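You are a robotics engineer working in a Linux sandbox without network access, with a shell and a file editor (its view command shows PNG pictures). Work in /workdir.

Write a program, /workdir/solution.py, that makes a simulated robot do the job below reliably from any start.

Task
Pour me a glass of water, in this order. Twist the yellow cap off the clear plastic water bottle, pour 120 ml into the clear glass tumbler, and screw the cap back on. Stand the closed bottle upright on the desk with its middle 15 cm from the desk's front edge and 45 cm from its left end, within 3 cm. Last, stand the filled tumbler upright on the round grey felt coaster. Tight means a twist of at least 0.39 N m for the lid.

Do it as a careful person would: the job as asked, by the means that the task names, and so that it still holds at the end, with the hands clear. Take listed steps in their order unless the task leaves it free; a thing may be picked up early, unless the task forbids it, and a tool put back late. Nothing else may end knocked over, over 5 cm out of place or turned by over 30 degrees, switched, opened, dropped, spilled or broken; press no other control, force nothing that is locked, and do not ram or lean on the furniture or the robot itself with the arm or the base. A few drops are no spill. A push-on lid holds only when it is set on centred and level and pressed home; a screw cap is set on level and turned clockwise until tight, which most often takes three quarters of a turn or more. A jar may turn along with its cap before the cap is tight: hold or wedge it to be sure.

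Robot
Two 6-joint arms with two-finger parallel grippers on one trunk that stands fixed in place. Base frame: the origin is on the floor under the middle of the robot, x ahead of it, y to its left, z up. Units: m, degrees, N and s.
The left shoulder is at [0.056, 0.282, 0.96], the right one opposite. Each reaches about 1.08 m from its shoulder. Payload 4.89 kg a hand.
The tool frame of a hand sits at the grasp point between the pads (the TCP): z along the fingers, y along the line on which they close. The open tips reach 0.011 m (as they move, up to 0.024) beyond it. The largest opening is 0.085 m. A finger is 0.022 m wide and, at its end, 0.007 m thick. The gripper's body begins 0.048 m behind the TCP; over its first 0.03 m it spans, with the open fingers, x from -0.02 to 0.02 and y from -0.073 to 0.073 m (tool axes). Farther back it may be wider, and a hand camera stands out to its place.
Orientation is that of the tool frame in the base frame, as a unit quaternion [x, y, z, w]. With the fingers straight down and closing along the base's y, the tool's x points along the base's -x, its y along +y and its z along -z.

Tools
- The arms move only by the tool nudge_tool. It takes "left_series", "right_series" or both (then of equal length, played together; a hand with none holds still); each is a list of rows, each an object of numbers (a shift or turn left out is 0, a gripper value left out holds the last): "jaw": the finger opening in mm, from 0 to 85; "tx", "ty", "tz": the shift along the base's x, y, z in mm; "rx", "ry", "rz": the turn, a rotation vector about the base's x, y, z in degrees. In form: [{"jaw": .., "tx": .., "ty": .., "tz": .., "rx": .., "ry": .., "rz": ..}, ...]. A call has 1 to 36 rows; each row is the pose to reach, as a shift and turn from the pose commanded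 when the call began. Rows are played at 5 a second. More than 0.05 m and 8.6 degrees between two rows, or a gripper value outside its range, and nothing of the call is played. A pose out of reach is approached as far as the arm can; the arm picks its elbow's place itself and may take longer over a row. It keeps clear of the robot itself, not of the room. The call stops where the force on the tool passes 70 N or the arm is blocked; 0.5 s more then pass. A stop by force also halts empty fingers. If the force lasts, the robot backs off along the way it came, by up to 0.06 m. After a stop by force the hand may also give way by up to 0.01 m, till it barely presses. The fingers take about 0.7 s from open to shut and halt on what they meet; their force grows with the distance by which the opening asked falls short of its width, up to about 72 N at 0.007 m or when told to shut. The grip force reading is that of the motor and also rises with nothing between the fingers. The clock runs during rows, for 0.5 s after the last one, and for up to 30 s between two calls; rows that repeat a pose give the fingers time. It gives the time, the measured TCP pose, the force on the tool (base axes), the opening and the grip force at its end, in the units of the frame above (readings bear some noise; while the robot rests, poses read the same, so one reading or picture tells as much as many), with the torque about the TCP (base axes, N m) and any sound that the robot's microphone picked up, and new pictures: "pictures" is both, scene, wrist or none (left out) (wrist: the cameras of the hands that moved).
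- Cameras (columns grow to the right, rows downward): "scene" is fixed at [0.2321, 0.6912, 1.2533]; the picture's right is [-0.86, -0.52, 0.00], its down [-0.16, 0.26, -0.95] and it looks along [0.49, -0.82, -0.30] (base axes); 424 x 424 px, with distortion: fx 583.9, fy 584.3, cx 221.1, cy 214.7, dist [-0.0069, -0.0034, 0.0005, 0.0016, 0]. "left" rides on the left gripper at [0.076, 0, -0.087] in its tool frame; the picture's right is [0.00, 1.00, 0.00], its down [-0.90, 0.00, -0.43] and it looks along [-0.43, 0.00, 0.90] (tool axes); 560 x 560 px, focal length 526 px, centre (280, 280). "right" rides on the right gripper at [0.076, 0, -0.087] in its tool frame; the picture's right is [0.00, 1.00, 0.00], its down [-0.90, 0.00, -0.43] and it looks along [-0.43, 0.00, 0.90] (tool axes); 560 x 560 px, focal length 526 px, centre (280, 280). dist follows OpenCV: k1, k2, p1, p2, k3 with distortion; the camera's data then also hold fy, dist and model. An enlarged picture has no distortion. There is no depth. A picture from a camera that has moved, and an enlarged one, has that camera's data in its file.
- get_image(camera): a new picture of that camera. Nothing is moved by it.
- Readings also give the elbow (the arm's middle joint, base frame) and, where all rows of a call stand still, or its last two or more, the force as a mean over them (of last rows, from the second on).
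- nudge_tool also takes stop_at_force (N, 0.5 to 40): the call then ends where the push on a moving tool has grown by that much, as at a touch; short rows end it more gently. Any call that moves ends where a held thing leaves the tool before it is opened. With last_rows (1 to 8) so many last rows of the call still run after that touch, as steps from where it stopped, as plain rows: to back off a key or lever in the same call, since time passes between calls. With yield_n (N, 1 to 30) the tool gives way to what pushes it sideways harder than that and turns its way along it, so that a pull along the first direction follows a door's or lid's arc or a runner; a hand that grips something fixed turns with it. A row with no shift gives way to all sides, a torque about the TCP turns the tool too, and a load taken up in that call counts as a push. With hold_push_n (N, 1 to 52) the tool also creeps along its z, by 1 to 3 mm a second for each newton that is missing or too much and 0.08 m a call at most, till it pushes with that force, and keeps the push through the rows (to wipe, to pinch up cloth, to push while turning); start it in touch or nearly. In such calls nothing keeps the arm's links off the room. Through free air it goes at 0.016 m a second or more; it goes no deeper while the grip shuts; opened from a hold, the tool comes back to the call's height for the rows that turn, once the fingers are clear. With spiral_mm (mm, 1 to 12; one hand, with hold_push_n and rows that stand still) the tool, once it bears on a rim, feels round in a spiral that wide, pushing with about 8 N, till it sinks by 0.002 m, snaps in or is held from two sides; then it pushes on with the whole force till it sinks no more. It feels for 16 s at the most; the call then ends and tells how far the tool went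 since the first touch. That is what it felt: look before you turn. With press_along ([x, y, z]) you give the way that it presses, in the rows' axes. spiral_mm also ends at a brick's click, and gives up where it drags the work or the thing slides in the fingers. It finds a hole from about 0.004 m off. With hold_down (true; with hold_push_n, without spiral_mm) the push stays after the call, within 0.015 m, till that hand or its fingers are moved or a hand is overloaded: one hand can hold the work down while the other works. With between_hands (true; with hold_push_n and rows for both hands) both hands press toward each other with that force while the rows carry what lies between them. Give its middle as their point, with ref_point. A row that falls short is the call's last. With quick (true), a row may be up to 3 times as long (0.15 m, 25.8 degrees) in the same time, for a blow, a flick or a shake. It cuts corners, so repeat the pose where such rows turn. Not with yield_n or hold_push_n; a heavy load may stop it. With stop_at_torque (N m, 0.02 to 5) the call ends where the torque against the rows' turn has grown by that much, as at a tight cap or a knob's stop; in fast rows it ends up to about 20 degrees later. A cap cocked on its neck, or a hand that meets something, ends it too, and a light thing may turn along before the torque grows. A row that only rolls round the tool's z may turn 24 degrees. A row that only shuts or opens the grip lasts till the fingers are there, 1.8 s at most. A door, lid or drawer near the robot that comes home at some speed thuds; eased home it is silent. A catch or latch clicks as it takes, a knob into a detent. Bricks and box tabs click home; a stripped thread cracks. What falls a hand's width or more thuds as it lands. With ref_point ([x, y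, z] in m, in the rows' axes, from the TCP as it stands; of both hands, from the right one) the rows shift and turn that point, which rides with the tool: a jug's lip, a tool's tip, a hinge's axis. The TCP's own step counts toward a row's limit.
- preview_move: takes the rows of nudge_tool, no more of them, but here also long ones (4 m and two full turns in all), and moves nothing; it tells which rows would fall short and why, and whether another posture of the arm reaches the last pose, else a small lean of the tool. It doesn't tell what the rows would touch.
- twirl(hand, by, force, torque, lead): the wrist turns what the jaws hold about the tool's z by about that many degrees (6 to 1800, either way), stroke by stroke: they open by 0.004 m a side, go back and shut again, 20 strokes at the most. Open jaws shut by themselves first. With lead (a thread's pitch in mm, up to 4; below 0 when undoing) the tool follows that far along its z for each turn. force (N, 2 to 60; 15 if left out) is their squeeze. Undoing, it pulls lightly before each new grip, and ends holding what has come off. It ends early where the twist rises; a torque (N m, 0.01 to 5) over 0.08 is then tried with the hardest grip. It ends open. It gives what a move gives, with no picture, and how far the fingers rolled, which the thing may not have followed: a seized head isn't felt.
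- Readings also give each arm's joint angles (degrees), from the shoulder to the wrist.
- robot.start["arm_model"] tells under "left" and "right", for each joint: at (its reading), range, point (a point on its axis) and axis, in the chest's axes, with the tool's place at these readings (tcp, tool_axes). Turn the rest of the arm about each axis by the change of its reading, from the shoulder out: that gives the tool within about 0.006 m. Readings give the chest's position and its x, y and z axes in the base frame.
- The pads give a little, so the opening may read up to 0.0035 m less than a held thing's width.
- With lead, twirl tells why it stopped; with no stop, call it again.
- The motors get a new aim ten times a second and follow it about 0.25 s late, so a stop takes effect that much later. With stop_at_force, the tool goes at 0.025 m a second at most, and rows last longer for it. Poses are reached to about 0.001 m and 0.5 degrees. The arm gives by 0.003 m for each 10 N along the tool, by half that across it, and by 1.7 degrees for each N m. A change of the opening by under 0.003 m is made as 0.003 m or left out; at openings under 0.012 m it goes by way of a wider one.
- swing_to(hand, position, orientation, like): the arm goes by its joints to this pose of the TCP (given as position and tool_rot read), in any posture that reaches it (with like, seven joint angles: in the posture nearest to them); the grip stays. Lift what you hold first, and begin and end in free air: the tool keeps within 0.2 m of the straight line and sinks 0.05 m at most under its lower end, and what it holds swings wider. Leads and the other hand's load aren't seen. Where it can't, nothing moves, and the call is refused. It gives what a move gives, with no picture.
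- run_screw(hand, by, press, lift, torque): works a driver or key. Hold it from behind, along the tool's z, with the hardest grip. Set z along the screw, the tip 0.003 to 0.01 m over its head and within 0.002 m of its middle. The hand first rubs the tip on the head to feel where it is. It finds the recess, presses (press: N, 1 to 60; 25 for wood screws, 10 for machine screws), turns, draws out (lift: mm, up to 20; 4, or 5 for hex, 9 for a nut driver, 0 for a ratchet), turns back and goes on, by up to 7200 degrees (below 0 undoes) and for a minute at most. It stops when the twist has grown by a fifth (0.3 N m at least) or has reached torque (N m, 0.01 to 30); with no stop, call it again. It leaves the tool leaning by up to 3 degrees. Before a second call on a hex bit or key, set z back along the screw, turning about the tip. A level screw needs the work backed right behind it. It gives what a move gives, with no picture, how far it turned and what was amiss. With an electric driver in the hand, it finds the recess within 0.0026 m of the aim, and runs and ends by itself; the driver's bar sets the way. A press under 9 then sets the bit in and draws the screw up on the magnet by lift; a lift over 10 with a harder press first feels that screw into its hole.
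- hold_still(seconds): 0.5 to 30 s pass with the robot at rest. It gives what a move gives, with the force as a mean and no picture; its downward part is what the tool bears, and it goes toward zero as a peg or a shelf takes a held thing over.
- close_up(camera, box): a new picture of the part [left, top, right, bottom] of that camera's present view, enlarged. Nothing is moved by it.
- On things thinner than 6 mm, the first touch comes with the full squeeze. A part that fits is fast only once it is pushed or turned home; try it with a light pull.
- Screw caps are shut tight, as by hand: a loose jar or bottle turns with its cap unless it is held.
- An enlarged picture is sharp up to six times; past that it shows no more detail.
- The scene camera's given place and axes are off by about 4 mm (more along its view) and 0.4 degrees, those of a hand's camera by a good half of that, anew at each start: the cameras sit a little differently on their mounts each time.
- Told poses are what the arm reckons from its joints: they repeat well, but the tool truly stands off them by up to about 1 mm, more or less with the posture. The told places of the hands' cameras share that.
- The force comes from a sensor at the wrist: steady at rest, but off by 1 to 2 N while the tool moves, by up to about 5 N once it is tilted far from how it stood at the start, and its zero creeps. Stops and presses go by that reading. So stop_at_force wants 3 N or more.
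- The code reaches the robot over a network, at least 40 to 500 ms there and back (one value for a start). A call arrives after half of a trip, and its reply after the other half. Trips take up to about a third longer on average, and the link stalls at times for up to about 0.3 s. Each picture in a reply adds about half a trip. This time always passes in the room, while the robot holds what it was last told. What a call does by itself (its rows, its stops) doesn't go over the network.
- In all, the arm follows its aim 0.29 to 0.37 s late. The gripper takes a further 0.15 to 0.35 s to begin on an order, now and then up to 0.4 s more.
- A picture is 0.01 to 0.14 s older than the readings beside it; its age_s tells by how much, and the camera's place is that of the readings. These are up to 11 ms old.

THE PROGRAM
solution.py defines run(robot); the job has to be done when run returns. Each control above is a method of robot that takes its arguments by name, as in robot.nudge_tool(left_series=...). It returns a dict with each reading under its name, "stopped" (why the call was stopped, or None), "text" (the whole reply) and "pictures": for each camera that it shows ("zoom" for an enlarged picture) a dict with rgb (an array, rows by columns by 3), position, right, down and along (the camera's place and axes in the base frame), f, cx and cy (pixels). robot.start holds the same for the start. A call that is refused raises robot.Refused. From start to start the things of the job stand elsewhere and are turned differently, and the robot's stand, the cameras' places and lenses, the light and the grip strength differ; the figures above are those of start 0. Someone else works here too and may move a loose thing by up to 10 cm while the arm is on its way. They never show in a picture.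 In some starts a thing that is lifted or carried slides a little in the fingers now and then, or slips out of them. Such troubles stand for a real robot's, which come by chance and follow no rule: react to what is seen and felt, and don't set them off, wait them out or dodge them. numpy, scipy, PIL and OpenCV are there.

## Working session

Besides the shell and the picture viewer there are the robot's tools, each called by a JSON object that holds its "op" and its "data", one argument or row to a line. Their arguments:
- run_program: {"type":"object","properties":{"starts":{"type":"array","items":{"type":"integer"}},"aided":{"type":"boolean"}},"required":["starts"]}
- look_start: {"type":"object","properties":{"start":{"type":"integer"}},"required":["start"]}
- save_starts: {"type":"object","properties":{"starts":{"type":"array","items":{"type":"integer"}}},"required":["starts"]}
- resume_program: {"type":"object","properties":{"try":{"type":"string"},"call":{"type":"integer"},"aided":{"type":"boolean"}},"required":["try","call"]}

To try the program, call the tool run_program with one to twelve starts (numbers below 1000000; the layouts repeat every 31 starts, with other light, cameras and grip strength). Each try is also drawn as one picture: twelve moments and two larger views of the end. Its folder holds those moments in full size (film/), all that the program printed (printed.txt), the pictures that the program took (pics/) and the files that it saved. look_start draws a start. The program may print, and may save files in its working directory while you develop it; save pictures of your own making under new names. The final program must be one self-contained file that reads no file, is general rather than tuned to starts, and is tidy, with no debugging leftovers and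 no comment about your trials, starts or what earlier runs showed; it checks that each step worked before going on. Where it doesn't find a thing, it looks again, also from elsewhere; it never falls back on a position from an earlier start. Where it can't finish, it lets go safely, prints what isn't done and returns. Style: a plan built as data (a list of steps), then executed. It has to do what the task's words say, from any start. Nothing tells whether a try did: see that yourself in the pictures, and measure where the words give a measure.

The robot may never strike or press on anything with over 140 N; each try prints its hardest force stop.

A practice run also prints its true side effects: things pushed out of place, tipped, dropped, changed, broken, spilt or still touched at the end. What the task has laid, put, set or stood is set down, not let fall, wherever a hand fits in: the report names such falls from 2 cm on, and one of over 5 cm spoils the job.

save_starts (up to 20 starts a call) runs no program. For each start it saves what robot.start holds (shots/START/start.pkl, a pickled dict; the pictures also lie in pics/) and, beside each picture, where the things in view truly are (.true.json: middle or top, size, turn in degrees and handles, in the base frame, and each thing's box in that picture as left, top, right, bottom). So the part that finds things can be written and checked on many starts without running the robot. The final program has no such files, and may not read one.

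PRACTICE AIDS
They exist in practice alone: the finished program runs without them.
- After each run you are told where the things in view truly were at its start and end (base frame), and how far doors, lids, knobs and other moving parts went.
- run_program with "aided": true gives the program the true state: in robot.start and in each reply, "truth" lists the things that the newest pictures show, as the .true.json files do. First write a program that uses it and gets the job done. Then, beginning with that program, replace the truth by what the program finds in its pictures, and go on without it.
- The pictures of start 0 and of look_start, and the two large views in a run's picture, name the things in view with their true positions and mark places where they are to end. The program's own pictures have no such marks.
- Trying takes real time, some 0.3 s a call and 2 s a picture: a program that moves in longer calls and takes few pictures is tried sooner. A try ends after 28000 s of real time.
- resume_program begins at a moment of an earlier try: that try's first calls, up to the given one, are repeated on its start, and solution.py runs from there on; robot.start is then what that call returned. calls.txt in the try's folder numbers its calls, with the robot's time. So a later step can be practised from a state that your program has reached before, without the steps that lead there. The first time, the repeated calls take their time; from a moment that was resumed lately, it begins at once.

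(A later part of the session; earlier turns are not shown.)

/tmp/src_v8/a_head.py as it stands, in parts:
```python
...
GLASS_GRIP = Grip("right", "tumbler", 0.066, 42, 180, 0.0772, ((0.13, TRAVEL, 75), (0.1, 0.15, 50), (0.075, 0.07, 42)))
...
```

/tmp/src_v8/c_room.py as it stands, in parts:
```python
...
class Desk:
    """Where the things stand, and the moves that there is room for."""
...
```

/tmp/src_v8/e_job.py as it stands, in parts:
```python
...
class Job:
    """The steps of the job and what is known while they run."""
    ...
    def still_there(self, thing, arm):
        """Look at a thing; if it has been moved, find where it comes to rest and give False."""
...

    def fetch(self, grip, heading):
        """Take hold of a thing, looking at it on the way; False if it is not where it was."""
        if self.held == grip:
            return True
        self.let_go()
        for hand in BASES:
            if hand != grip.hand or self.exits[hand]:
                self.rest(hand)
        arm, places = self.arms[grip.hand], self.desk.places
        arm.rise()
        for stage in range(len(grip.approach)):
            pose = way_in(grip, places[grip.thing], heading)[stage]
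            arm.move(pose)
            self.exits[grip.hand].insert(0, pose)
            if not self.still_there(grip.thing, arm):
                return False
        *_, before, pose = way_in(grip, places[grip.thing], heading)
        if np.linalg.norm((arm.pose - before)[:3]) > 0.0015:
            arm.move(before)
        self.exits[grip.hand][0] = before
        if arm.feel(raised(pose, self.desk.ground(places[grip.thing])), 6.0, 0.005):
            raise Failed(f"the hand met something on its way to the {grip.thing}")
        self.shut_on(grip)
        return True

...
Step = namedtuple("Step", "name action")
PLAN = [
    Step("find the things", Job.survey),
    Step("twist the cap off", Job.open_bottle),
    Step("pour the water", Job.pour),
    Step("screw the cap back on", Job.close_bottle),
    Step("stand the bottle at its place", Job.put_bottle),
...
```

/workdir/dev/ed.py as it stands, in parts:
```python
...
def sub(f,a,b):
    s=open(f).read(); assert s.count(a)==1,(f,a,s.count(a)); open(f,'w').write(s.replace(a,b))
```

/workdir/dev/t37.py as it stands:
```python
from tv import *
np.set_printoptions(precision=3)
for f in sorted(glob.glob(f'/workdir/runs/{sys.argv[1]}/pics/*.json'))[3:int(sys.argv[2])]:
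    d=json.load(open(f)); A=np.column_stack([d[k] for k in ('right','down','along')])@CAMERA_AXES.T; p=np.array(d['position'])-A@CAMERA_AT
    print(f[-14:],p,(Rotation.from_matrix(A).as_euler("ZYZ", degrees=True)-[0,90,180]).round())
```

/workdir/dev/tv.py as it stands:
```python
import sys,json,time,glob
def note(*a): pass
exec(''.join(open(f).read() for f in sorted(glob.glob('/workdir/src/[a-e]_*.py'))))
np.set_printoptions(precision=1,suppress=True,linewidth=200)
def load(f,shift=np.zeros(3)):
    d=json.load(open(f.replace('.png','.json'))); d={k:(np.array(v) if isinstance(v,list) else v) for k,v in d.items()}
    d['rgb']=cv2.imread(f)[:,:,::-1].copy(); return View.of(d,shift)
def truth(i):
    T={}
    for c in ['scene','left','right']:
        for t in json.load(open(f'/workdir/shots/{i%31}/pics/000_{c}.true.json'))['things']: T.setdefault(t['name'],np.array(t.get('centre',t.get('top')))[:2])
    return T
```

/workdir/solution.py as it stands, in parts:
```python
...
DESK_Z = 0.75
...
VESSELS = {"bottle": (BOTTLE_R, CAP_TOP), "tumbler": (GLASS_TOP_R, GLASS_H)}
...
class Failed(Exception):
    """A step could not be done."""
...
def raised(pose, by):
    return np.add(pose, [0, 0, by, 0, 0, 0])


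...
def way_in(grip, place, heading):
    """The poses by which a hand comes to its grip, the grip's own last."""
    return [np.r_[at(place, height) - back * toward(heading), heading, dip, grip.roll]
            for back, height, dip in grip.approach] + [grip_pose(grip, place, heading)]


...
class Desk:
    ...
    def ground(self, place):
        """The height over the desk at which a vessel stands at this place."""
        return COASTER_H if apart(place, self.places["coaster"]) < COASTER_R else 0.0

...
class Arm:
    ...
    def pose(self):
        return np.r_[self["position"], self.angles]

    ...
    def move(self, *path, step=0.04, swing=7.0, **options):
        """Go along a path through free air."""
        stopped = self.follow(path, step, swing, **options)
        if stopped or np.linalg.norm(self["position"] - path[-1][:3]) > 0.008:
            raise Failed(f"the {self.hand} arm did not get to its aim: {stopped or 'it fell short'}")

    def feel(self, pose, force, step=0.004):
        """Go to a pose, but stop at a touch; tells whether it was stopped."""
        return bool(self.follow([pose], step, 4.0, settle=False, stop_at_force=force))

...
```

```bash
cd /workdir/dev; cat > /tmp/e1.py <<'EOF'
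from ed import *
sub(J,'''    def fetch(self, grip, heading):
''','''    def close_in(self, grip, pose):
        """Bring the open hand nearer to a thing; by feel where it could meet it."""
        arm = self.arms[grip.hand]
        if pose[2] - DESK_Z > VESSELS[grip.thing][1] + 0.04:
            arm.move(pose)
        elif arm.feel(pose, 6.0, 0.005):
            raise Failed(f"the hand met something on its way to the {grip.thing}")

    def fetch(self, grip, heading):
''')
sub(J,'''            pose = way_in(grip, places[grip.thing], heading)[stage]
            arm.move(pose)
''','''            pose = way_in(grip, places[grip.thing], heading)[stage]
            self.close_in(grip, pose)
''')
sub(J,'''            arm.move(before)
        self.exits[grip.hand][0] = before
        if arm.feel(raised(pose, self.desk.ground(places[grip.thing])), 6.0, 0.005):
            raise Failed(f"the hand met something on its way to the {grip.thing}")
''','''            self.close_in(grip, before)
        self.exits[grip.hand][0] = before
        self.close_in(grip, raised(pose, self.desk.ground(places[grip.thing])))
''')
EOF
cat ed.py; PYTHONPATH=. python3 /tmp/e1.py; cat build.sh; ./build.sh; cd /workdir; md5sum solution.py; grep -n "def close_in" -A32 src/e_job.py; cat dev/x_base.py dev/x_r1.py
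```

```text
V,R,A,J,H=['/workdir/src/'+f for f in ('b_vision.py','c_room.py','d_arm.py','e_job.py','a_head.py')]
def sub(f,a,b):
    s=open(f).read(); assert s.count(a)==1,(f,a,s.count(a)); open(f,'w').write(s.replace(a,b))
#!/bin/bash
cd /workdir
if [ "$1" = final ]; then cat src/[a-e]_*.py | grep -v '^ *note(' > solution.py
else cat src/[a-e]_*.py dev/trace.py $1 > solution.py; fi
python3 -m pyflakes solution.py 2>/dev/null; python3 -c "import ast;ast.parse(open('/workdir/solution.py').read())"; wc -l solution.py
1480 solution.py
1856833ecc5dbc2d9c4c33eb09982b17  solution.py
121:    def close_in(self, grip, pose):
122-        """Bring the open hand nearer to a thing; by feel where it could meet it."""
123-        arm = self.arms[grip.hand]
124-        if pose[2] - DESK_Z > VESSELS[grip.thing][1] + 0.04:
125-            arm.move(pose)
126-        elif arm.feel(pose, 6.0, 0.005):
127-            raise Failed(f"the hand met something on its way to the {grip.thing}")
128-
129-    def fetch(self, grip, heading):
130-        """Take hold of a thing, looking at it on the way; False if it is not where it was."""
131-        if self.held == grip:
132-            return True
133-        self.let_go()
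134-        for hand in BASES:
135-            if hand != grip.hand or self.exits[hand]:
136-                self.rest(hand)
137-        arm, places = self.arms[grip.hand], self.desk.places
138-        arm.rise()
139-        for stage in range(len(grip.approach)):
140-            pose = way_in(grip, places[grip.thing], heading)[stage]
141-            self.close_in(grip, pose)
142-            self.exits[grip.hand].insert(0, pose)
143-            if not self.still_there(grip.thing, arm):
144-                return False
145-        *_, before, pose = way_in(grip, places[grip.thing], heading)
146-        if np.linalg.norm((arm.pose - before)[:3]) > 0.0015:
147-            self.close_in(grip, before)
148-        self.exits[grip.hand][0] = before
149-        self.close_in(grip, raised(pose, self.desk.ground(places[grip.thing])))
150-        self.shut_on(grip)
151-        return True
152-
153-    def shut_on(self, grip):

# ---- resume at the closing step
def _ang(arm):
    e = Rotation.from_matrix(arm.axes).as_euler("ZYZ", degrees=True) - [0, 90, 180]
    return np.array([e[0], e[1], e[2] % 360 if arm.hand == "right" else (e[2] + 180) % 360 - 180])
def _resume(self):
    self.desk = Desk(0.729, 0.498)
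    self.desk.places.update(bottle=(0.7846, -0.0219), coaster=(0.803, -0.3), tumbler=(0.886, -0.139))
    self.left.camera_shift = np.array([0.0033, 0, 0.0013]); self.right.camera_shift = np.array([0.0007, -0.0019, -0.0019])
    for arm in self.arms.values(): arm.angles = _ang(arm)
    note("angles", self.left.angles, self.right.angles)
    self.held, self.cap = BOTTLE_GRIP, IN_HAND
    self.pouring.poured = 120

# ---- resume at the closing step
def _ang(arm):
    e = Rotation.from_matrix(arm.axes).as_euler("ZYZ", degrees=True) - [0, 90, 180]
    return np.array([e[0], e[1], e[2] % 360 if arm.hand == "right" else (e[2] + 180) % 360 - 180])
def _resume(self):
    self.desk = Desk(0.729, 0.498)
    self.desk.places.update(bottle=(0.7846, -0.0219), coaster=(0.803, -0.3), tumbler=(0.886, -0.139))
    self.left.camera_shift = np.array([0.0033, 0, 0.0013]); self.right.camera_shift = np.array([0.0007, -0.0019, -0.0019])
    for arm in self.arms.values(): arm.angles = _ang(arm)
    note("angles", self.left.angles, self.right.angles)
    self.held, self.cap = BOTTLE_GRIP, IN_HAND
    self.pouring.poured = 120

_seat = Job.seat_cap
_n = [0]
def _seat2(self, neck, feel_round):
    _n[0] += 1
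    return _seat(self, neck + (np.array([0.002, 0.002]) if _n[0] == 1 else 0), feel_round)
Job.seat_cap = _seat2
PLAN[:] = [Step("resume", _resume), LOOK_AGAIN, PLAN[3]] + PLAN[4:5]
```

```bash
cd /workdir/dev; cat x_first.py; cat trace.py | head -60; (for i in 0 3 10 15 25 30; do python3 mock.py $i; done) 2>&1 | tail -20
```

```text
_note = note
def note(*a):
    if a[0] != "edge": _note(*a)
_call = Arm.call
def _c(self, control, **k):
    r = _call(self, control, **k)
    if control == "nudge_tool" and 30 < r["time"] < 44: _T.write("      TEXT " + r["text"][:420].replace("\n", " | ") + " ROW " + _f(list(k[self.hand + "_series"][-1].values())) + " J " + str(r[self.hand + "_joint angles"]) + "\n")
    return r
Arm.call = _c
PLAN[:] = [PLAN[0], Step("x", lambda job: job.carry_out(job.desk.arrangement))]


# ---- development tracing
import time as _time
_T = open("trace.txt", "w", buffering=1)
np.set_printoptions(precision=4, suppress=True, linewidth=250, legacy="1.25")
def _f(v):
    if isinstance(v, Grip): return v.hand[0] + ":" + v.thing
    if isinstance(v, (float, np.floating)): return f"{v:.4f}"
    if isinstance(v, (list, tuple, np.ndarray)) and np.ndim(np.array(v, object)) > 0: return "(" + " ".join(_f(x) for x in v) + ")"
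    return str(v)
def note(*a):
    try: _T.write("   # " + " ".join(_f(x) for x in a) + "\n")
    except Exception: _T.write("   # " + str(a) + "\n")
class _Proxy:
    def __init__(s, r): s.r = r; s.start = r.start; s.Refused = r.Refused; s.n = 0; s.truth = {}; s.t0 = _time.time()
    def __getattr__(s, name):
        def f(**kw):
            try: r = getattr(s.r, name)(**kw)
            except s.Refused as e:
                _T.write(f"REFUSED {name} {e}\n"); raise
            s.n += 1
            hs = [h for h in BASES if h + "_series" in kw or kw.get("hand") == h]
            o = {k: v for k, v in kw.items() if not k.endswith("_series") and k not in ("like", "orientation", "position", "hand")}
            line = f"{s.n} t={r.get('time')} [{_time.time()-s.t0:.0f}] {name[:5]} {o or ''}"
            for h in hs:
                rows = kw.get(h + "_series", [{}])
                line += f" {h[0]} n={len(rows)} {rows[-1].get('jaw','')} p={r[h+'_position']} j6={r[h+'_joint angles'][-1]} w={r[h+'_width']} F={r[h+'_contact_force']} M={r[h+'_moment']}"
            if name == "hold_still": line += f" L{r.get('left_mean force')} R{r.get('right_mean force')}"
            if r.get("stopped"): line += " STOP " + r["stopped"][:130]
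            extra = [l for l in r["text"].split("\n") if any(w in l for w in ("sound", "heard", "thud", "click", "crack"))]
            _T.write(line + (" X " + str(extra) if extra else "") + "\n")
            for t in r.get("truth") or []:
                if t["name"] in ("water bottle", "lid", "tumbler", "grey felt coaster") and (r.get("pictures")):
                    v = f"{t.get('centre')} tilt {t.get('tilt')} yaw {t.get('yaw')} z {t.get('foot_top_z')}"
                    if s.truth.get(t["name"]) != v: s.truth[t["name"]] = v; _T.write(f"      T {t['name']} {v}\n")
            return r
        return f
_run = run
_print = print
def print(*a):
    _print(*a); _T.write("PRINT " + " ".join(map(str, a)) + "\n")
def run(robot):
    _run(_Proxy(robot))
The tumbler holds 120 ml.
Done.
0 t 287 vol 120 turn 253.96784445128452 [0. 0.] [-0.    -0.001] {'left': None, 'right': None}
The tumbler holds 120 ml.
Done.
3 t 313 vol 120 turn 253.92539353589066 [-0.  0.] [-0.002 -0.003] {'left': None, 'right': None}
The tumbler holds 120 ml.
Done.
10 t 336 vol 120 turn 254.0506978669418 [-0.  0.] [-0.002  0.001] {'left': None, 'right': None}
The tumbler holds 121 ml.
Done.
15 t 316 vol 121 turn 253.9944700302352 [-0. -0.] [-0.001  0.002] {'left': None, 'right': None}
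The tumbler holds 120 ml.
Done.
25 t 315 vol 120 turn 253.9296658267287 [0. 0.] [ 0.    -0.002] {'left': None, 'right': None}
The tumbler holds 120 ml.
Done.
30 t 336 vol 120 turn 253.90165419247313 [0. 0.] [ 0.001 -0.001] {'left': None, 'right': None}
```

```bash
cd /workdir; cat > dev/x_hold.py <<'EOF'

_note = note
def note(*a):
    if a[0] != "edge": _note(*a)
PLAN[:] = [PLAN[0], Step("hold", Job.hold_bottle), Step("let go", Job.clear_hands)]
EOF
dev/build.sh dev/x_hold.py
```

```text
1485 solution.py
```

{"op": "run_program", "data": {
  "starts": [511,115,110,25,114],
  "aided": true
}}

```text
start 511: the program ran to its end; ended at 100 s after 44 calls; force stops 0; side effects: none; picture: runs/031_start511/film.png
truly, at the start (base frame, m): water bottle middle [0.791, 0.306, 0.856], turned 84.0 degrees; tumbler middle [0.99, -0.029, 0.796], turned 3.0 degrees; desk front strip top [0.76, -0.6, 0.75], turned -90.0 degrees; grey felt coaster middle [0.738, -0.287, 0.752], turned 30.0 degrees; lid middle [0.791, 0.306, 0.96], turned 84.0 degrees
truly, at the end (base frame, m): water bottle middle [0.759, -0.019, 0.856], turned 60.0 degrees; tumbler middle [0.795, -0.14, 0.796], turned -2.0 degrees; desk front strip top [0.76, -0.6, 0.75], turned -90.0 degrees; grey felt coaster middle [0.738, -0.287, 0.752], turned 30.0 degrees; lid middle [0.759, -0.019, 0.96], turned 60.0 degrees
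truly, parts that move: remote sleep button slides from 0 (shut) to 2 (open) mm: -0 at the start, -0 to -0 on the way, -0 at the end; remote timer button slides from 0 (shut) to 2 (open) mm: -0 at the start, -0 to -0 on the way, -0 at the end; remote fan button slides from 0 (shut) to 2 (open) mm: -0 at the start, -0 to -0 on the way, -0 at the end; remote swing button slides from 0 (shut) to 2 (open) mm: -0 at the start, -0 to -0 on the way, -0 at the end; remote plus button slides from 0 (shut) to 2 (open) mm: -0 at the start, -0 to -0 on the way, -0 at the end; remote minus button slides from 0 (shut) to 2 (open) mm: -0 at the start, -0 to -0 on the way, -0 at the end; remote power button slides from 0 (shut) to 2 (open) mm: -0 at the start, -0 to -0 on the way, -0 at the end; remote battery cover slides from 0 (shut) to 50 (open) mm: 0 at the start, 0 to 0 on the way, 0 at the end
Done.

start 115: the program ran to its end; ended at 90 s after 45 calls; force stops 0; side effects: none; picture: runs/031_start115/film.png
truly, at the start (base frame, m): water bottle middle [0.673, 0.186, 0.856], turned 171.0 degrees; tumbler middle [0.88, -0.093, 0.796], turned -56.0 degrees; grey felt coaster middle [0.71, -0.081, 0.752], turned 165.0 degrees; lid middle [0.673, 0.186, 0.96], turned 171.0 degrees
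truly, at the end (base frame, m): water bottle middle [0.721, 0.02, 0.856], turned 162.0 degrees; tumbler middle [0.794, -0.14, 0.796], turned -56.0 degrees; desk front strip top [0.76, -0.6, 0.75], turned -90.0 degrees; grey felt coaster middle [0.71, -0.081, 0.752], turned 165.0 degrees; lid middle [0.721, 0.02, 0.96], turned 162.0 degrees
truly, parts that move: remote timer button slides from 0 (shut) to 2 (open) mm: -0 at the start, -0 to -0 on the way, -0 at the end; remote sleep button slides from 0 (shut) to 2 (open) mm: -0 at the start, -0 to -0 on the way, -0 at the end; remote swing button slides from 0 (shut) to 2 (open) mm: -0 at the start, -0 to -0 on the way, -0 at the end; remote battery cover slides from 0 (shut) to 50 (open) mm: 0 at the start, 0 to 0 on the way, 0 at the end; remote fan button slides from 0 (shut) to 2 (open) mm: -0 at the start, -0 to -0 on the way, -0 at the end; remote minus button slides from 0 (shut) to 2 (open) mm: -0 at the start, -0 to -0 on the way, -0 at the end; remote plus button slides from 0 (shut) to 2 (open) mm: -0 at the start, -0 to -0 on the way, -0 at the end; remote mode button slides from 0 (shut) to 2 (open) mm: -0 at the start, -0 to -0 on the way, -0 at the end
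Done.

start 110: the program ran to its end; ended at 131 s after 59 calls; force stops 0; side effects: none; picture: runs/031_start110/film.png
truly, at the start (base frame, m): water bottle middle [0.729, 0.085, 0.856], turned 37.0 degrees; tumbler middle [0.888, 0.164, 0.796], turned 89.0 degrees; grey felt coaster middle [0.742, -0.207, 0.752], turned -82.0 degrees; lid middle [0.729, 0.085, 0.96], turned 36.0 degrees
truly, at the end (base frame, m): water bottle middle [0.77, -0.02, 0.856], turned 31.0 degrees; tumbler middle [0.843, -0.139, 0.796], turned 73.0 degrees; grey felt coaster middle [0.742, -0.207, 0.752], turned -82.0 degrees
truly, parts that move: control key slides from 0 (shut) to 4 (open) mm: -0 at the start, -0 to -0 on the way, -0 at the end; menu key slides from 0 (shut) to 4 (open) mm: -0 at the start, -0 to -0 on the way, -0 at the end; shift key slides from 0 (shut) to 4 (open) mm: -0 at the start, -0 to -0 on the way, -0 at the end; alt key slides from 0 (shut) to 4 (open) mm: -0 at the start, -0 to -0 on the way, -0 at the end; caps lock key slides from 0 (shut) to 4 (open) mm: -0 at the start, -0 to -0 on the way, -0 at the end; z key slides from 0 (shut) to 4 (open) mm: -0 at the start, -0 to -0 on the way, -0 at the end; tab key slides from 0 (shut) to 4 (open) mm: -0 at the start, -0 to -0 on the way, -0 at the end; a key slides from 0 (shut) to 4 (open) mm: -0 at the start, -0 to -0 on the way, -0 at the end
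Done.

start 25: the program ran to its end; ended at 112 s after 54 calls; force stops 0; side effects: none; picture: runs/031_start25/film.png
truly, at the start (base frame, m): water bottle middle [0.839, 0.124, 0.856], turned -88.0 degrees; tumbler middle [0.864, -0.005, 0.796], turned -19.0 degrees; grey felt coaster middle [0.75, -0.259, 0.752], turned -106.0 degrees; lid middle [0.839, 0.124, 0.96], turned -88.0 degrees
truly, at the end (base frame, m): water bottle middle [0.735, 0.021, 0.856], turned -99.0 degrees; tumbler middle [0.843, -0.1, 0.796], turned -25.0 degrees; grey felt coaster middle [0.75, -0.259, 0.752], turned -106.0 degrees; lid middle [0.735, 0.021, 0.96], turned -99.0 degrees
truly, parts that move: remote battery cover slides from 0 (shut) to 50 (open) mm: 0 at the start, 0 to 0 on the way, 0 at the end; remote timer button slides from 0 (shut) to 2 (open) mm: -0 at the start, -0 to -0 on the way, -0 at the end; remote sleep button slides from 0 (shut) to 2 (open) mm: -0 at the start, -0 to -0 on the way, -0 at the end; remote swing button slides from 0 (shut) to 2 (open) mm: -0 at the start, -0 to -0 on the way, -0 at the end; remote fan button slides from 0 (shut) to 2 (open) mm: -0 at the start, -0 to -0 on the way, -0 at the end; remote minus button slides from 0 (shut) to 2 (open) mm: -0 at the start, -0 to -0 on the way, -0 at the end; remote plus button slides from 0 (shut) to 2 (open) mm: -0 at the start, -0 to -0 on the way, -0 at the end; remote mode button slides from 0 (shut) to 2 (open) mm: -0 at the start, -0 to -0 on the way, -0 at the end
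Done.

start 114: the program ran to its end; ended at 97 s after 45 calls; force stops 0; side effects: none; picture: runs/031_start114/film.png
truly, at the start (base frame, m): water bottle middle [0.805, 0.132, 0.856], turned 55.0 degrees; tumbler middle [0.945, -0.163, 0.796], turned -110.0 degrees; desk front strip top [0.81, -0.6, 0.75], turned -90.0 degrees; grey felt coaster middle [0.786, -0.195, 0.752], turned -132.0 degrees; lid middle [0.805, 0.132, 0.96], turned 55.0 degrees
truly, at the end (base frame, m): water bottle middle [0.735, 0.021, 0.856], turned 44.0 degrees; tumbler middle [0.844, -0.098, 0.796], turned -104.0 degrees; grey felt coaster middle [0.786, -0.195, 0.752], turned -132.0 degrees; lid middle [0.735, 0.021, 0.96], turned 44.0 degrees
truly, parts that move: remote timer button slides from 0 (shut) to 2 (open) mm: -0 at the start, -0 to -0 on the way, -0 at the end; remote sleep button slides from 0 (shut) to 2 (open) mm: -0 at the start, -0 to -0 on the way, -0 at the end; remote swing button slides from 0 (shut) to 2 (open) mm: -0 at the start, -0 to -0 on the way, -0 at the end; control key slides from 0 (shut) to 4 (open) mm: -0 at the start, -0 to -0 on the way, -0 at the end; remote fan button slides from 0 (shut) to 2 (open) mm: -0 at the start, -0 to -0 on the way, -0 at the end; menu key slides from 0 (shut) to 4 (open) mm: -0 at the start, -0 to -0 on the way, -0 at the end; remote battery cover slides from 0 (shut) to 50 (open) mm: 0 at the start, 0 to 0 on the way, 0 at the end; remote minus button slides from 0 (shut) to 2 (open) mm: -0 at the start, -0 to -0 on the way, -0 at the end
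Done.
```

```bash
cd /workdir; grep -E "shift|desk|found|plan" runs/031_start511/trace.txt | head -12 | cut -c1-250; python3 dev/t37.py 028_start511 10 2>/dev/null || (cd dev; python3 t37.py 028_start511 10); grep -E "nudge" runs/031_start511/trace.txt | sed -n 9,22p | cut -c1-200
```

```text
   # shift left (0.0019 0.0014 -0.0003)
   # shift right (0.0033 -0.0003 -0.0070)
   # desk (0.6330 0.5000)
   # found bottle (0.7954 0.3061)
   # found coaster (0.7370 -0.2870)
   # found tumbler (0.9890 -0.0290)
   # plan ((r:tumbler (((0.9890 -0.0290) 22.8254) ((0.7930 -0.1400) 20.9064))) (l:bottle (((0.7954 0.3061) -8.8029) ((0.7580 -0.0200) -32.2262))))
   # found tumbler (0.9905 -0.0300)
   # found tumbler (0.9905 -0.0290)
   # found tumbler (0.9905 -0.0305)
   # plan ((l:bottle (((0.7954 0.3061) -8.8029) ((0.7580 -0.0200) -32.2262))))
   # found bottle (0.7946 0.3049)
/008_left.json [0.52  0.12  1.151] [   0.   30. -360.]
/010_left.json [0.52  0.38  1.151] [   0.   30. -360.]
014_right.json [ 0.68 -0.1   1.2 ] [  31.   90. -149.]
016_right.json [ 0.68  -0.361  1.2  ] [  39.   90. -141.]
021_right.json [ 0.876 -0.081  1.061] [  22.   75. -180.]
023_right.json [ 0.898 -0.069  0.9  ] [  23.   49. -180.]
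/034_left.json [0.52  0.12  1.151] [  -0.   30. -360.]
15 t=30.6 [36] nudge  r n=13  p=[0.8687, -0.0799, 1.0608] j6=-9.0 w=0.0851 F=[0.3, 0.1, -0.5] M=[0.0, -0.01, 0.01]
17 t=33.1 [39] nudge  r n=6  p=[0.8981, -0.0686, 0.9002] j6=-7.9 w=0.0851 F=[-0.5, 0.6, 0.8] M=[-0.05, -0.05, -0.04]
19 t=37.8 [44] nudge {'stop_at_force': 6.0} r n=17  p=[0.9215, -0.0584, 0.8202] j6=-7.2 w=0.0851 F=[-0.2, 1.0, 0.6] M=[-0.08, -0.04, -0.06]
21 t=42.1 [49] nudge {'stop_at_force': 6.0} r n=15  p=[0.9905, -0.0305, 0.8155] j6=-6.2 w=0.0851 F=[0.2, 0.4, 0.2] M=[-0.01, -0.04, -0.01]
22 t=43.9 [52] nudge  r n=2 69.7 p=[0.9903, -0.0305, 0.8158] j6=-6.2 w=0.0776 F=[-0.6, 0.6, 0.8] M=[-0.03, -0.05, -0.03]
23 t=45.4 [54] nudge  r n=3  p=[0.9907, -0.0304, 0.835] j6=-6.2 w=0.0776 F=[-0.3, 0.2, -3.4] M=[0.06, -0.19, -0.02]
24 t=49.9 [59] nudge  r n=15  p=[0.7937, -0.1395, 0.8356] j6=-8.8 w=0.0769 F=[0.7, 0.6, -2.7] M=[0.01, -0.01, 0.0]
25 t=52.4 [63] nudge {'stop_at_force': 3.0} r n=11  p=[0.7935, -0.1399, 0.8165] j6=-8.5 w=0.0769 F=[0.5, 0.4, -1.7] M=[0.04, -0.06, 0.01] STOP stopped in row 9 (right hand): the force on the tool chan
26 t=54.0 [65] nudge  r n=2 85.0 p=[0.7934, -0.1399, 0.8166] j6=-8.5 w=0.0851 F=[0.1, 0.2, 0.4] M=[0.02, -0.03, 0.02]
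27 t=57.5 [68] nudge  r n=13  p=[0.6711, -0.1865, 1.0601] j6=-12.7 w=0.0851 F=[-0.1, -0.3, -0.1] M=[0.07, -0.03, 0.01]
28 t=59.9 [71] nudge  r n=8  p=[0.5006, -0.3299, 1.1499] j6=-5.7 w=0.0851 F=[1.0, 0.1, -0.2] M=[-0.01, 0.15, -0.01]
29 t=61.8 [72] nudge  l n=5  p=[0.6273, 0.3318, 1.0599] j6=-6.3 w=0.0851 F=[-0.2, 2.4, 1.9] M=[-0.1, 0.29, -0.34]
31 t=66.8 [78] nudge {'stop_at_force': 6.0} l n=19  p=[0.6725, 0.3246, 0.9784] j6=-2.9 w=0.0851 F=[0.6, 2.6, 1.7] M=[-0.07, 0.3, -0.37]
32 t=71.2 [83] nudge {'stop_at_force': 6.0} l n=18  p=[0.7163, 0.3174, 0.8995] j6=0.0 w=0.0851 F=[0.6, 3.1, 1.7] M=[-0.02, 0.29, -0.43]
```

```bash
cd /workdir; cat > dev/x_511.py <<'EOF'

def _ang(arm):
    e = Rotation.from_matrix(arm.axes).as_euler("ZYZ", degrees=True) - [0, 90, 180]
    return np.array([e[0], e[1], e[2] % 360 if arm.hand == "right" else (e[2] + 180) % 360 - 180])
_note = note
def note(*a):
    if a[0] != "edge": _note(*a)
_once = []
def _resume(self):
    if _once: return
    _once.append(1)
    self.desk = Desk(0.633, 0.5)
    self.desk.places.update(bottle=(0.7954, 0.3061), coaster=(0.737, -0.287), tumbler=(0.9905, -0.029))
    self.left.camera_shift = np.array([0.0019, 0.0014, -0.0003]); self.right.camera_shift = np.array([0.0033, -0.0003, -0.007])
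    for arm in self.arms.values(): arm.angles = _ang(arm)
    way = way_in(GLASS_GRIP, self.desk.places["tumbler"], 22.8)
    self.exits["right"] = [way[1], way[0]]
    self.close_in(GLASS_GRIP, way[2])
    self.exits["right"].insert(0, way[2])
    self.still_there("tumbler", self.right)
PLAN[:] = [Step("resume", _resume), Step("hold", Job.hold_bottle), Step("let go", Job.clear_hands)]
EOF
dev/build.sh dev/x_511.py
```

```text
1501 solution.py
```

{"op": "resume_program", "data": {
  "try": "028_start511",
  "call": 18,
  "aided": true
}}

```text
start 511: the program ran to its end; ended at 135 s after 45 calls; force stops 0; side effects: none; picture: runs/032_start511/film.png
truly, at the start (base frame, m): water bottle middle [0.791, 0.306, 0.856], turned 84.0 degrees; tumbler middle [0.99, -0.029, 0.796], turned 3.0 degrees; desk front strip top [0.76, -0.6, 0.75], turned -90.0 degrees; grey felt coaster middle [0.738, -0.287, 0.752], turned 30.0 degrees; lid middle [0.791, 0.306, 0.96], turned 84.0 degrees
truly, at the end (base frame, m): water bottle middle [0.757, -0.019, 0.856], turned 60.0 degrees; tumbler middle [0.794, -0.139, 0.796], turned -5.0 degrees; desk front strip top [0.76, -0.6, 0.75], turned -90.0 degrees; grey felt coaster middle [0.738, -0.287, 0.752], turned 30.0 degrees; lid middle [0.757, -0.019, 0.96], turned 60.0 degrees
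truly, parts that move: remote battery cover slides from 0 (shut) to 50 (open) mm: 0 at the start, 0 to 0 on the way, 0 at the end; control key slides from 0 (shut) to 4 (open) mm: -0 at the start, -0 to -0 on the way, -0 at the end; shift key slides from 0 (shut) to 4 (open) mm: -0 at the start, -0 to -0 on the way, -0 at the end; menu key slides from 0 (shut) to 4 (open) mm: -0 at the start, -0 to -0 on the way, -0 at the end; caps lock key slides from 0 (shut) to 4 (open) mm: -0 at the start, -0 to -0 on the way, -0 at the end; tab key slides from 0 (shut) to 4 (open) mm: -0 at the start, -0 to -0 on the way, -0 at the end; remote sleep button slides from 0 (shut) to 2 (open) mm: -0 at the start, -0 to -0 on the way, -0 at the end; remote timer button slides from 0 (shut) to 2 (open) mm: -0 at the start, -0 to -0 on the way, -0 at the end
Could not resume: the hand met something on its way to the tumbler.
Done.
```

```bash
cd /workdir; cut -c1-260 runs/032_start511/trace.txt | head -50
```

```text
1 t=37.8 [5] nudge {'stop_at_force': 6.0} r n=17  p=[0.9192, -0.0584, 0.8277] j6=-7.0 w=0.0851 F=[0.1, 0.2, 1.1] M=[0.02, 0.0, -0.01] STOP stopped in row 17 (right hand): the force on the tool changed by as much as was asked; the commanded pose now lies on the
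PRINT Could not resume: the hand met something on its way to the tumbler.
2 t=39.1 [7] nudge  r n=2 85.0 p=[0.9191, -0.0583, 0.828] j6=-7.1 w=0.0851 F=[0.0, 0.6, 0.4] M=[0.0, -0.05, -0.01]
3 t=41.9 [11] nudge  r n=10  p=[0.8709, -0.0799, 1.0602] j6=-9.4 w=0.0851 F=[0.8, -0.1, -0.2] M=[0.03, 0.08, 0.01]
4 t=45.4 [15] nudge  r n=13  p=[0.4992, -0.3302, 1.1498] j6=-5.7 w=0.0851 F=[0.5, -0.3, -0.1] M=[0.04, 0.09, -0.03]
5 t=47.6 [18] nudge  l n=7  p=[0.5198, 0.1197, 1.1497] j6=16.1 w=0.0851 F=[0.6, 1.6, 1.5] M=[-0.11, 0.26, -0.19]
6 t=None [19] get_i {'camera': 'left'}
      T water bottle [0.791, 0.306, 0.856] tilt 0 yaw 84.0 z [0.75, 0.963]
      T tumbler [0.898, -0.017, 0.796] tilt 0 yaw 0.0 z [0.75, 0.842]
      T grey felt coaster [0.738, -0.287, 0.752] tilt 0 yaw 30.0 z [0.75, 0.755]
      T lid [0.791, 0.306, 0.96] tilt 0 yaw 84.0 z [0.953, 0.966]
7 t=50.4 [21] nudge  l n=8  p=[0.5199, 0.3807, 1.1505] j6=-11.8 w=0.0851 F=[0.3, 1.7, 1.6] M=[-0.14, 0.23, -0.2]
8 t=None [23] get_i {'camera': 'left'}
9 t=52.2 [25] nudge  l n=3  p=[0.4997, 0.3298, 1.1499] j6=-10.0 w=0.0851 F=[1.0, 1.7, 1.5] M=[-0.11, 0.29, -0.23]
10 t=54.8 [27] nudge  r n=9  p=[0.6795, -0.1, 1.1986] j6=16.0 w=0.0851 F=[0.6, -1.0, 0.2] M=[0.15, 0.09, -0.01]
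11 t=None [28] get_i {'camera': 'right'}
12 t=57.6 [31] nudge  r n=8  p=[0.6802, -0.3603, 1.2013] j6=-6.7 w=0.0851 F=[0.0, -0.1, 0.6] M=[0.01, 0.0, -0.01]
13 t=None [32] get_i {'camera': 'right'}
14 t=60.0 [35] nudge  r n=6  p=[0.5, -0.3303, 1.15] j6=-6.1 w=0.0851 F=[1.0, -0.8, 0.0] M=[0.12, 0.14, -0.01]
   # found bottle (0.7952 0.3062)
   # glass (0.9025 -0.0180 0.7500) 0.3834
   # found tumbler (0.9025 -0.0180)
   # plan ((r:tumbler (((0.9025 -0.0180) 25.5082) ((0.7930 -0.1400) 20.9064))) (l:bottle (((0.7952 0.3062) -8.7957) ((0.7580 -0.0200) -32.2262))))
15 t=64.8 [43] nudge  r n=11  p=[0.7858, -0.0732, 1.0591] j6=-9.9 w=0.0851 F=[0.2, -0.6, -0.7] M=[0.1, -0.03, 0.02]
16 t=None [45] get_i {'camera': 'right'}
   # glass (0.8985 -0.0180 0.7500) 0.4866
   # found tumbler (0.8985 -0.0180)
17 t=67.4 [48] nudge  r n=6  p=[0.8071, -0.0616, 0.9013] j6=-8.6 w=0.0851 F=[0.2, 0.5, -0.1] M=[-0.03, -0.04, -0.01]
18 t=None [49] get_i {'camera': 'right'}
   # glass (0.8990 -0.0180 0.7500) 0.5919
   # found tumbler (0.8990 -0.0180)
19 t=72.3 [54] nudge {'stop_at_force': 6.0} r n=18  p=[0.8319, -0.0499, 0.8192] j6=-7.8 w=0.0851 F=[0.3, 0.7, 0.3] M=[-0.04, -0.02, -0.02]
20 t=None [56] get_i {'camera': 'right'}
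   # glass (0.8975 -0.0170 0.7510) 0.3924
   # found tumbler (0.8975 -0.0170)
21 t=73.7 [57] nudge {'stop_at_force': 6.0} r n=1  p=[0.8295, -0.0492, 0.8206] j6=-7.5 w=0.0851 F=[0.7, 1.0, 0.4] M=[-0.05, 0.01, -0.02]
22 t=77.8 [61] nudge {'stop_at_force': 6.0} r n=16  p=[0.8975, -0.0174, 0.8159] j6=-6.6 w=0.0851 F=[-0.1, 0.7, 0.4] M=[-0.05, -0.07, -0.04]
23 t=80.3 [64] nudge  r n=2 69.7 p=[0.8974, -0.0174, 0.8159] j6=-6.5 w=0.0769 F=[0.5, 0.2, 0.7] M=[-0.03, 0.0, -0.02]
24 t=81.7 [66] nudge  r n=3  p=[0.8975, -0.0174, 0.836] j6=-7.0 w=0.0769 F=[-0.1, 1.2, -2.5] M=[-0.07, -0.08, -0.11]
25 t=84.8 [70] nudge  r n=11  p=[0.7938, -0.1397, 0.8355] j6=-9.1 w=0.0769 F=[0.6, 1.3, -2.1] M=[-0.09, 0.04, -0.08]
   # load 2.5000
26 t=87.3 [74] nudge {'stop_at_force': 3.0} r n=11  p=[0.7939, -0.1401, 0.816] j6=-8.4 w=0.0769 F=[0.4, 1.0, -0.8] M=[-0.09, 0.11, -0.04] STOP stopped in row 9 (right hand): the force on the tool changed by as much as was asked; the commanded pose now lies on 
   # set down -0.0000
   # plan ((l:bottle (((0.7952 0.3062) -8.7957) ((0.7580 -0.0200) -32.2262))))
27 t=89.0 [76] nudge  r n=2 85.0 p=[0.7929, -0.1395, 0.8161] j6=-8.4 w=0.0851 F=[0.4, 0.7, 0.9] M=[-0.05, 0.03, -0.01]
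28 t=92.4 [79] nudge  r n=13  p=[0.672, -0.1861, 1.0603] j6=-12.7 w=0.0851 F=[1.0, -0.2, 0.1] M=[0.04, 0.12, 0.02]
29 t=94.9 [82] nudge  r n=8  p=[0.4998, -0.3303, 1.1496] j6=-5.8 w=0.0851 F=[0.8, -0.4, 0.6] M=[0.06, 0.13, -0.02]
30 t=96.7 [84] nudge  l n=5  p=[0.627, 0.3322, 1.0602] j6=-6.3 w=0.0851 F=[0.3, 2.5, 1.8] M=[-0.12, 0.27, -0.35]
31 t=None [85] get_i {'camera': 'left'}
      T tumbler [0.794, -0.139, 0.796] tilt 0 yaw -5.0 z [0.75, 0.842]
```

```bash
cd /workdir; cat runs/*/printed.txt | sed 's/[0-9]\+ ml/N ml/' | sort | uniq -c | sort -rn | head -40; grep -l "slipped" runs/*/printed.txt; grep -c "" runs/*/calls.txt | awk -F: '$2>150' | wc -l
```

```text
    140 Done.
     97 The tumbler holds N ml.
     21 The tumbler stands elsewhere; planning anew.
     15 The bottle stands elsewhere; planning anew.
     15     T {'name': 'tumbler', 'centre': [0.838, -0.045, 0.796], 'yaw': 95.0, 'tilt': 0, 'foot_top_z': [0.75, 0.842]}
     10     T {'name': 'lid', 'centre': [0.793, -0.207, 0.95], 'yaw': 155.0, 'tilt': 45, 'foot_top_z': [0.932, 0.968]}
      9 The tumbler has slid in the fingers; gripping it anew.
      8 Could not find the things: the desk, the bottle, the coaster or the tumbler was not found.
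      7 The bottle has slid in the fingers; gripping it anew.
      7     T {'name': 'water bottle', 'centre': [0.741, 0.05, 0.857], 'yaw': -104.0, 'tilt': 0, 'foot_top_z': [0.75, 0.963]}
      4 moved [0. 0. 0.]
      4 Traceback (most recent call last):
      4 KeyError: 'time'
      4 Could not screw the cap back on: the bottle's neck was not found.
      4   File "solution.py", line 758, in look_closely
      4   File "solution.py", line 1241, in run
      4   File "solution.py", line 1187, in run
      4   File "solution.py", line 1105, in pour
      4   File "<frozen runpy>", line 88, in _run_code
      4   File "<frozen runpy>", line 203, in _run_module_as_main
      4     ~~~~~~~~~~~^^^^^
      4     ~~~~^^^^^^^^^^^^^^^
      4     step.action(job)
      4     return View.of(picture, self.camera_shift), reply["time"] - picture["age_s"]
      4     foot = glass_foot(self.right.look_closely(box)[0], place)
      4     _run(_Proxy(robot))
      4                       ~~~~~~~~~~~~~~~~~~~~~~~^^^^^
      4                                                 ~~~~~^^^^^^^^
      3 right_width: 0.0852
      3 right_tool_rot: [0.0, 1.0, 0.0, 0.0]
      3 right_elbow: [0.0461, -0.4149, 1.3849]
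      3 left_gripper_force: 0.1
      3 Could not see where the things are: the bottle or the tumbler was not found.
      3 Could not see where the things are: the bottle or the coaster or the tumbler was not found.
      3 Could not screw the cap back on: the bottle could not be taken.
      3 Could not pour the water: forced.
      3   STOP move stopped in row 6 (right hand): the force on the tool changed by as much as was asked; the commanded pose now lies on the row's line, as far along as the tool got
      3     X ["left joints allow a turn about the tool's z of: [90.0, -250.0]"] mean None None
101
```

```bash
cd /workdir; ls -t dev | head -80; cat dev/t17.py; grep -l "mean force" dev/*.py; ls *.md notes* 2>/dev/null
```

```text
x_511.py
x_hold.py
t41.py
t40.py
x_first.py
t37.py
t36.py
t35.py
t34.py
t33.py
x_survey.py
t32.py
p1.py
x_r2.py
x_r1.py
x_base.py
x_resume.py
t31.py
x_paths.py
t30.py
e34.py
t29.py
t28.py
t27.py
e33.py
e32.py
t26.py
t25.py
t24.py
e31.py
m2.py
mock.py
e30.py
t23.py
t22.py
t21b.py
t21.py
t20.py
t18.py
t17.py
t16.py
dump.py
t15.py
ed.py
t14.py
sum.sh
t13.py
calib.py
t11.py
t12.py
t10.py
capslide.py
weigh.py
lv.py
build.sh
trace.py
p3.py
p2.py
tv.py
t9b.py
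t9.py
t7b.py
t7.py
t8.py
t6.py
t5.py
e6.py
t4.py
vis.py
t3.py
t2.py
e5.py
lib.py
e4.py
e3.py
e2.py
mont.py
e1.py
t1.py
kin.py
from lv import *
run=sys.argv[1]; V,foot,fs=pourset(run); g=Gauge(V[0],foot); out=[];raw=[]
for v,f in list(zip(V,fs))[int(sys.argv[2]):]:
    U=g.unroll(v)-g.blank
    step = np.r_[np.ones(8), 0, 0, 0, -np.ones(8)].astype(np.float32)[:, None] / 8
    drop=np.median(cv2.filter2D(U,-1,step),1)
    print(f[-12:],round(g.read(v)),[(round(g.volume(g.LEVELS[k]-g.MENISCUS)),round(float(drop[k]),3)) for k in range(3,len(drop)-3) if drop[k]==drop[max(k-5,0):k+6].max() and drop[k]>0.03])
    out.append(cv2.resize(np.clip((U[::-1]+0.15)/1.0*255,0,255).astype(np.uint8),(280,400))); raw.append(cv2.resize(cv2.imread(f,0)[100:400,:300],(280,280)))
cv2.imwrite('/workdir/pics/m1.png',np.vstack([np.hstack(out),np.hstack(raw)]))
dev/calib.py
dev/e3.py
dev/lib.py
dev/mock.py
dev/trace.py
dev/weigh.py
```

```bash
cd /workdir; cat dev/weigh.py dev/calib.py; grep -H -i "weigh" runs/*/trace.txt | cut -c1-220 | tail -30
```

```text
def _weigh(job):
    arm = job.left
    for k in range(3):
        arm.move(raised(arm.pose, 0.003), step=0.005)
        arm.call("hold_still", seconds=0.5)
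        arm.call("hold_still", seconds=2.0); a = arm["mean force"][2]
        arm.jaw(BOTTLE_GRIP.width + 0.006)
        arm.call("hold_still", seconds=2.0); b = arm["mean force"][2]
        note("weight", b - a)
        arm.move(grip_pose(BOTTLE_GRIP, arm.pose[:2], arm.pose[3]), step=0.005)
        arm.jaw(BOTTLE_GRIP.width - 0.007)
PLAN[2:3] = [Step("w", _weigh), PLAN[2], Step("w", _weigh)]


def _calib(job):
    L, R, P = job.left, job.right, job.desk.places
    job.lay_cap_down()
    station, place = P["bottle"], P["tumbler"]
    heading, watch = job.desk.pour_setup(place, P["coaster"])
    route = job.desk.route_to_pour(station, place)
    R.jaw(OPEN)
    for pose in way_in(GLASS_GRIP, place, 25)[:3]:
        R.move(pose); job.find("tumbler", [R.look()], 0.03)
    place = P["tumbler"]
    R.feel(grip_pose(GLASS_GRIP, place, 25), 6.0, 0.005)
    R.jaw(GLASS_GRIP.width - SQUEEZE)
    R.move(raised(R.pose, 0.005))
    job.convey(route)
    L.move(pour_pose(place, heading, 0.0))
    def tip(tilt, swing):
        now = L.pose[5]
        L.move(*[raised(pour_pose(place, heading, v), 0.004) for v in np.linspace(now, tilt, int(abs(tilt - now) / (swing - 0.1)) + 2)[1:]], swing=swing, settle=False)
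    def weigh(t):
        L.wait(t); w = -R["mean force"][2]; note("rw", L.readings["time"], L.pose[5], w); return w
    weigh(3); tip(60, 4.0); weigh(3); weigh(3); w0 = weigh(3)
    tilt, last = 68, 0
    while tilt < 100:
        tip(tilt, 3.0); w = weigh(0.5) - w0
        if w > 1.1: break
        tilt += 1.5 if w < 0.1 else 0.7 if w - last < 0.12 else 0
        last = w
    tip(60, 7.0); weigh(2); w = weigh(3) - w0; weigh(3); weigh(3); weigh(3)
    print("weighed", w / 9.81e-3)
    tip(0, 4.0); job.convey(route[::-1]); job.set_down()
    R.feel(raised(R.pose, -0.008), 3.0, 0.003); R.jaw(OPEN)
    R.move(*way_in(GLASS_GRIP, place, 25)[-2::-1]); job.rest("right")
    R.move(np.r_[at(watch, TRAVEL), watch[3:]]); R.move(watch)
    job.find("tumbler", [R.look()], 0.03)
    p = Pouring(L, R, P["tumbler"], heading, 1.0)
    print("gauge", p.gauge.read(R.look_closely(p.box)[0]))
PLAN[2:] = [Step("calib", _calib)]
runs/012_start4/trace.txt:   # weight 4.4200
runs/012_start4/trace.txt:   # weight 4.4600
runs/012_start4/trace.txt:   # weight 3.9800
runs/012_start4/trace.txt:   # weight 2.9900
runs/012_start4/trace.txt:   # weight 2.6900
runs/012_start4/trace.txt:   # weight 3.2900
runs/012_start5/trace.txt:   # weight 4.3400
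runs/012_start5/trace.txt:   # weight 4.3100
runs/012_start5/trace.txt:   # weight 4.3700
runs/012_start5/trace.txt:   # weight 3.0400
runs/012_start5/trace.txt:   # weight 3.4700
runs/012_start5/trace.txt:   # weight 3.2500
runs/012_start6/trace.txt:   # weight 4.1100
runs/012_start6/trace.txt:   # weight 3.8700
runs/012_start6/trace.txt:   # weight 4.7500
runs/012_start6/trace.txt:   # weight 2.8000
runs/012_start6/trace.txt:   # weight 3.0100
runs/012_start6/trace.txt:   # weight 2.8800
runs/012_start7/trace.txt:   # weight 3.6800
runs/012_start7/trace.txt:   # weight 3.9800
runs/012_start7/trace.txt:   # weight 2.9500
runs/012_start7/trace.txt:   # weight 2.6400
runs/012_start7/trace.txt:   # weight 2.7400
runs/012_start7/trace.txt:   # weight 2.8400
runs/013_start0/trace.txt:PRINT weighed 124.36289500509682
runs/013_start5/trace.txt:PRINT weighed -11.213047910295616
runs/013_start6/trace.txt:PRINT weighed 122.32415902140676
runs/013_start8/trace.txt:PRINT weighed 113.14984709480125
```

```bash
cd /workdir; cat runs/013_*/printed.txt; grep -h "rw" runs/013_start0/trace.txt | tail -12
```

```text
weighed 124.36289500509682
gauge 158.15229305633287
Done.
weighed -11.213047910295616
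gauge 114.51582747474531
Done.
weighed 122.32415902140676
gauge 134.96518988946323
Done.
weighed 113.14984709480125
gauge 123.44998410523692
Done.
   # rw 158.8000 81.2000 5.2100
   # rw 160.8000 81.9000 5.3800
   # rw 162.7000 81.9000 5.4600
   # rw 164.7000 82.6000 5.5400
   # rw 166.7000 83.3000 5.6100
   # rw 168.7000 84.0000 5.7000
   # rw 170.6000 84.7000 5.7900
   # rw 174.8000 60.0000 5.8600
   # rw 178.4000 60.0000 5.8400
   # rw 182.0000 60.0000 5.8400
   # rw 185.6000 60.0000 5.8200
   # rw 189.2000 60.0000 5.7800
```

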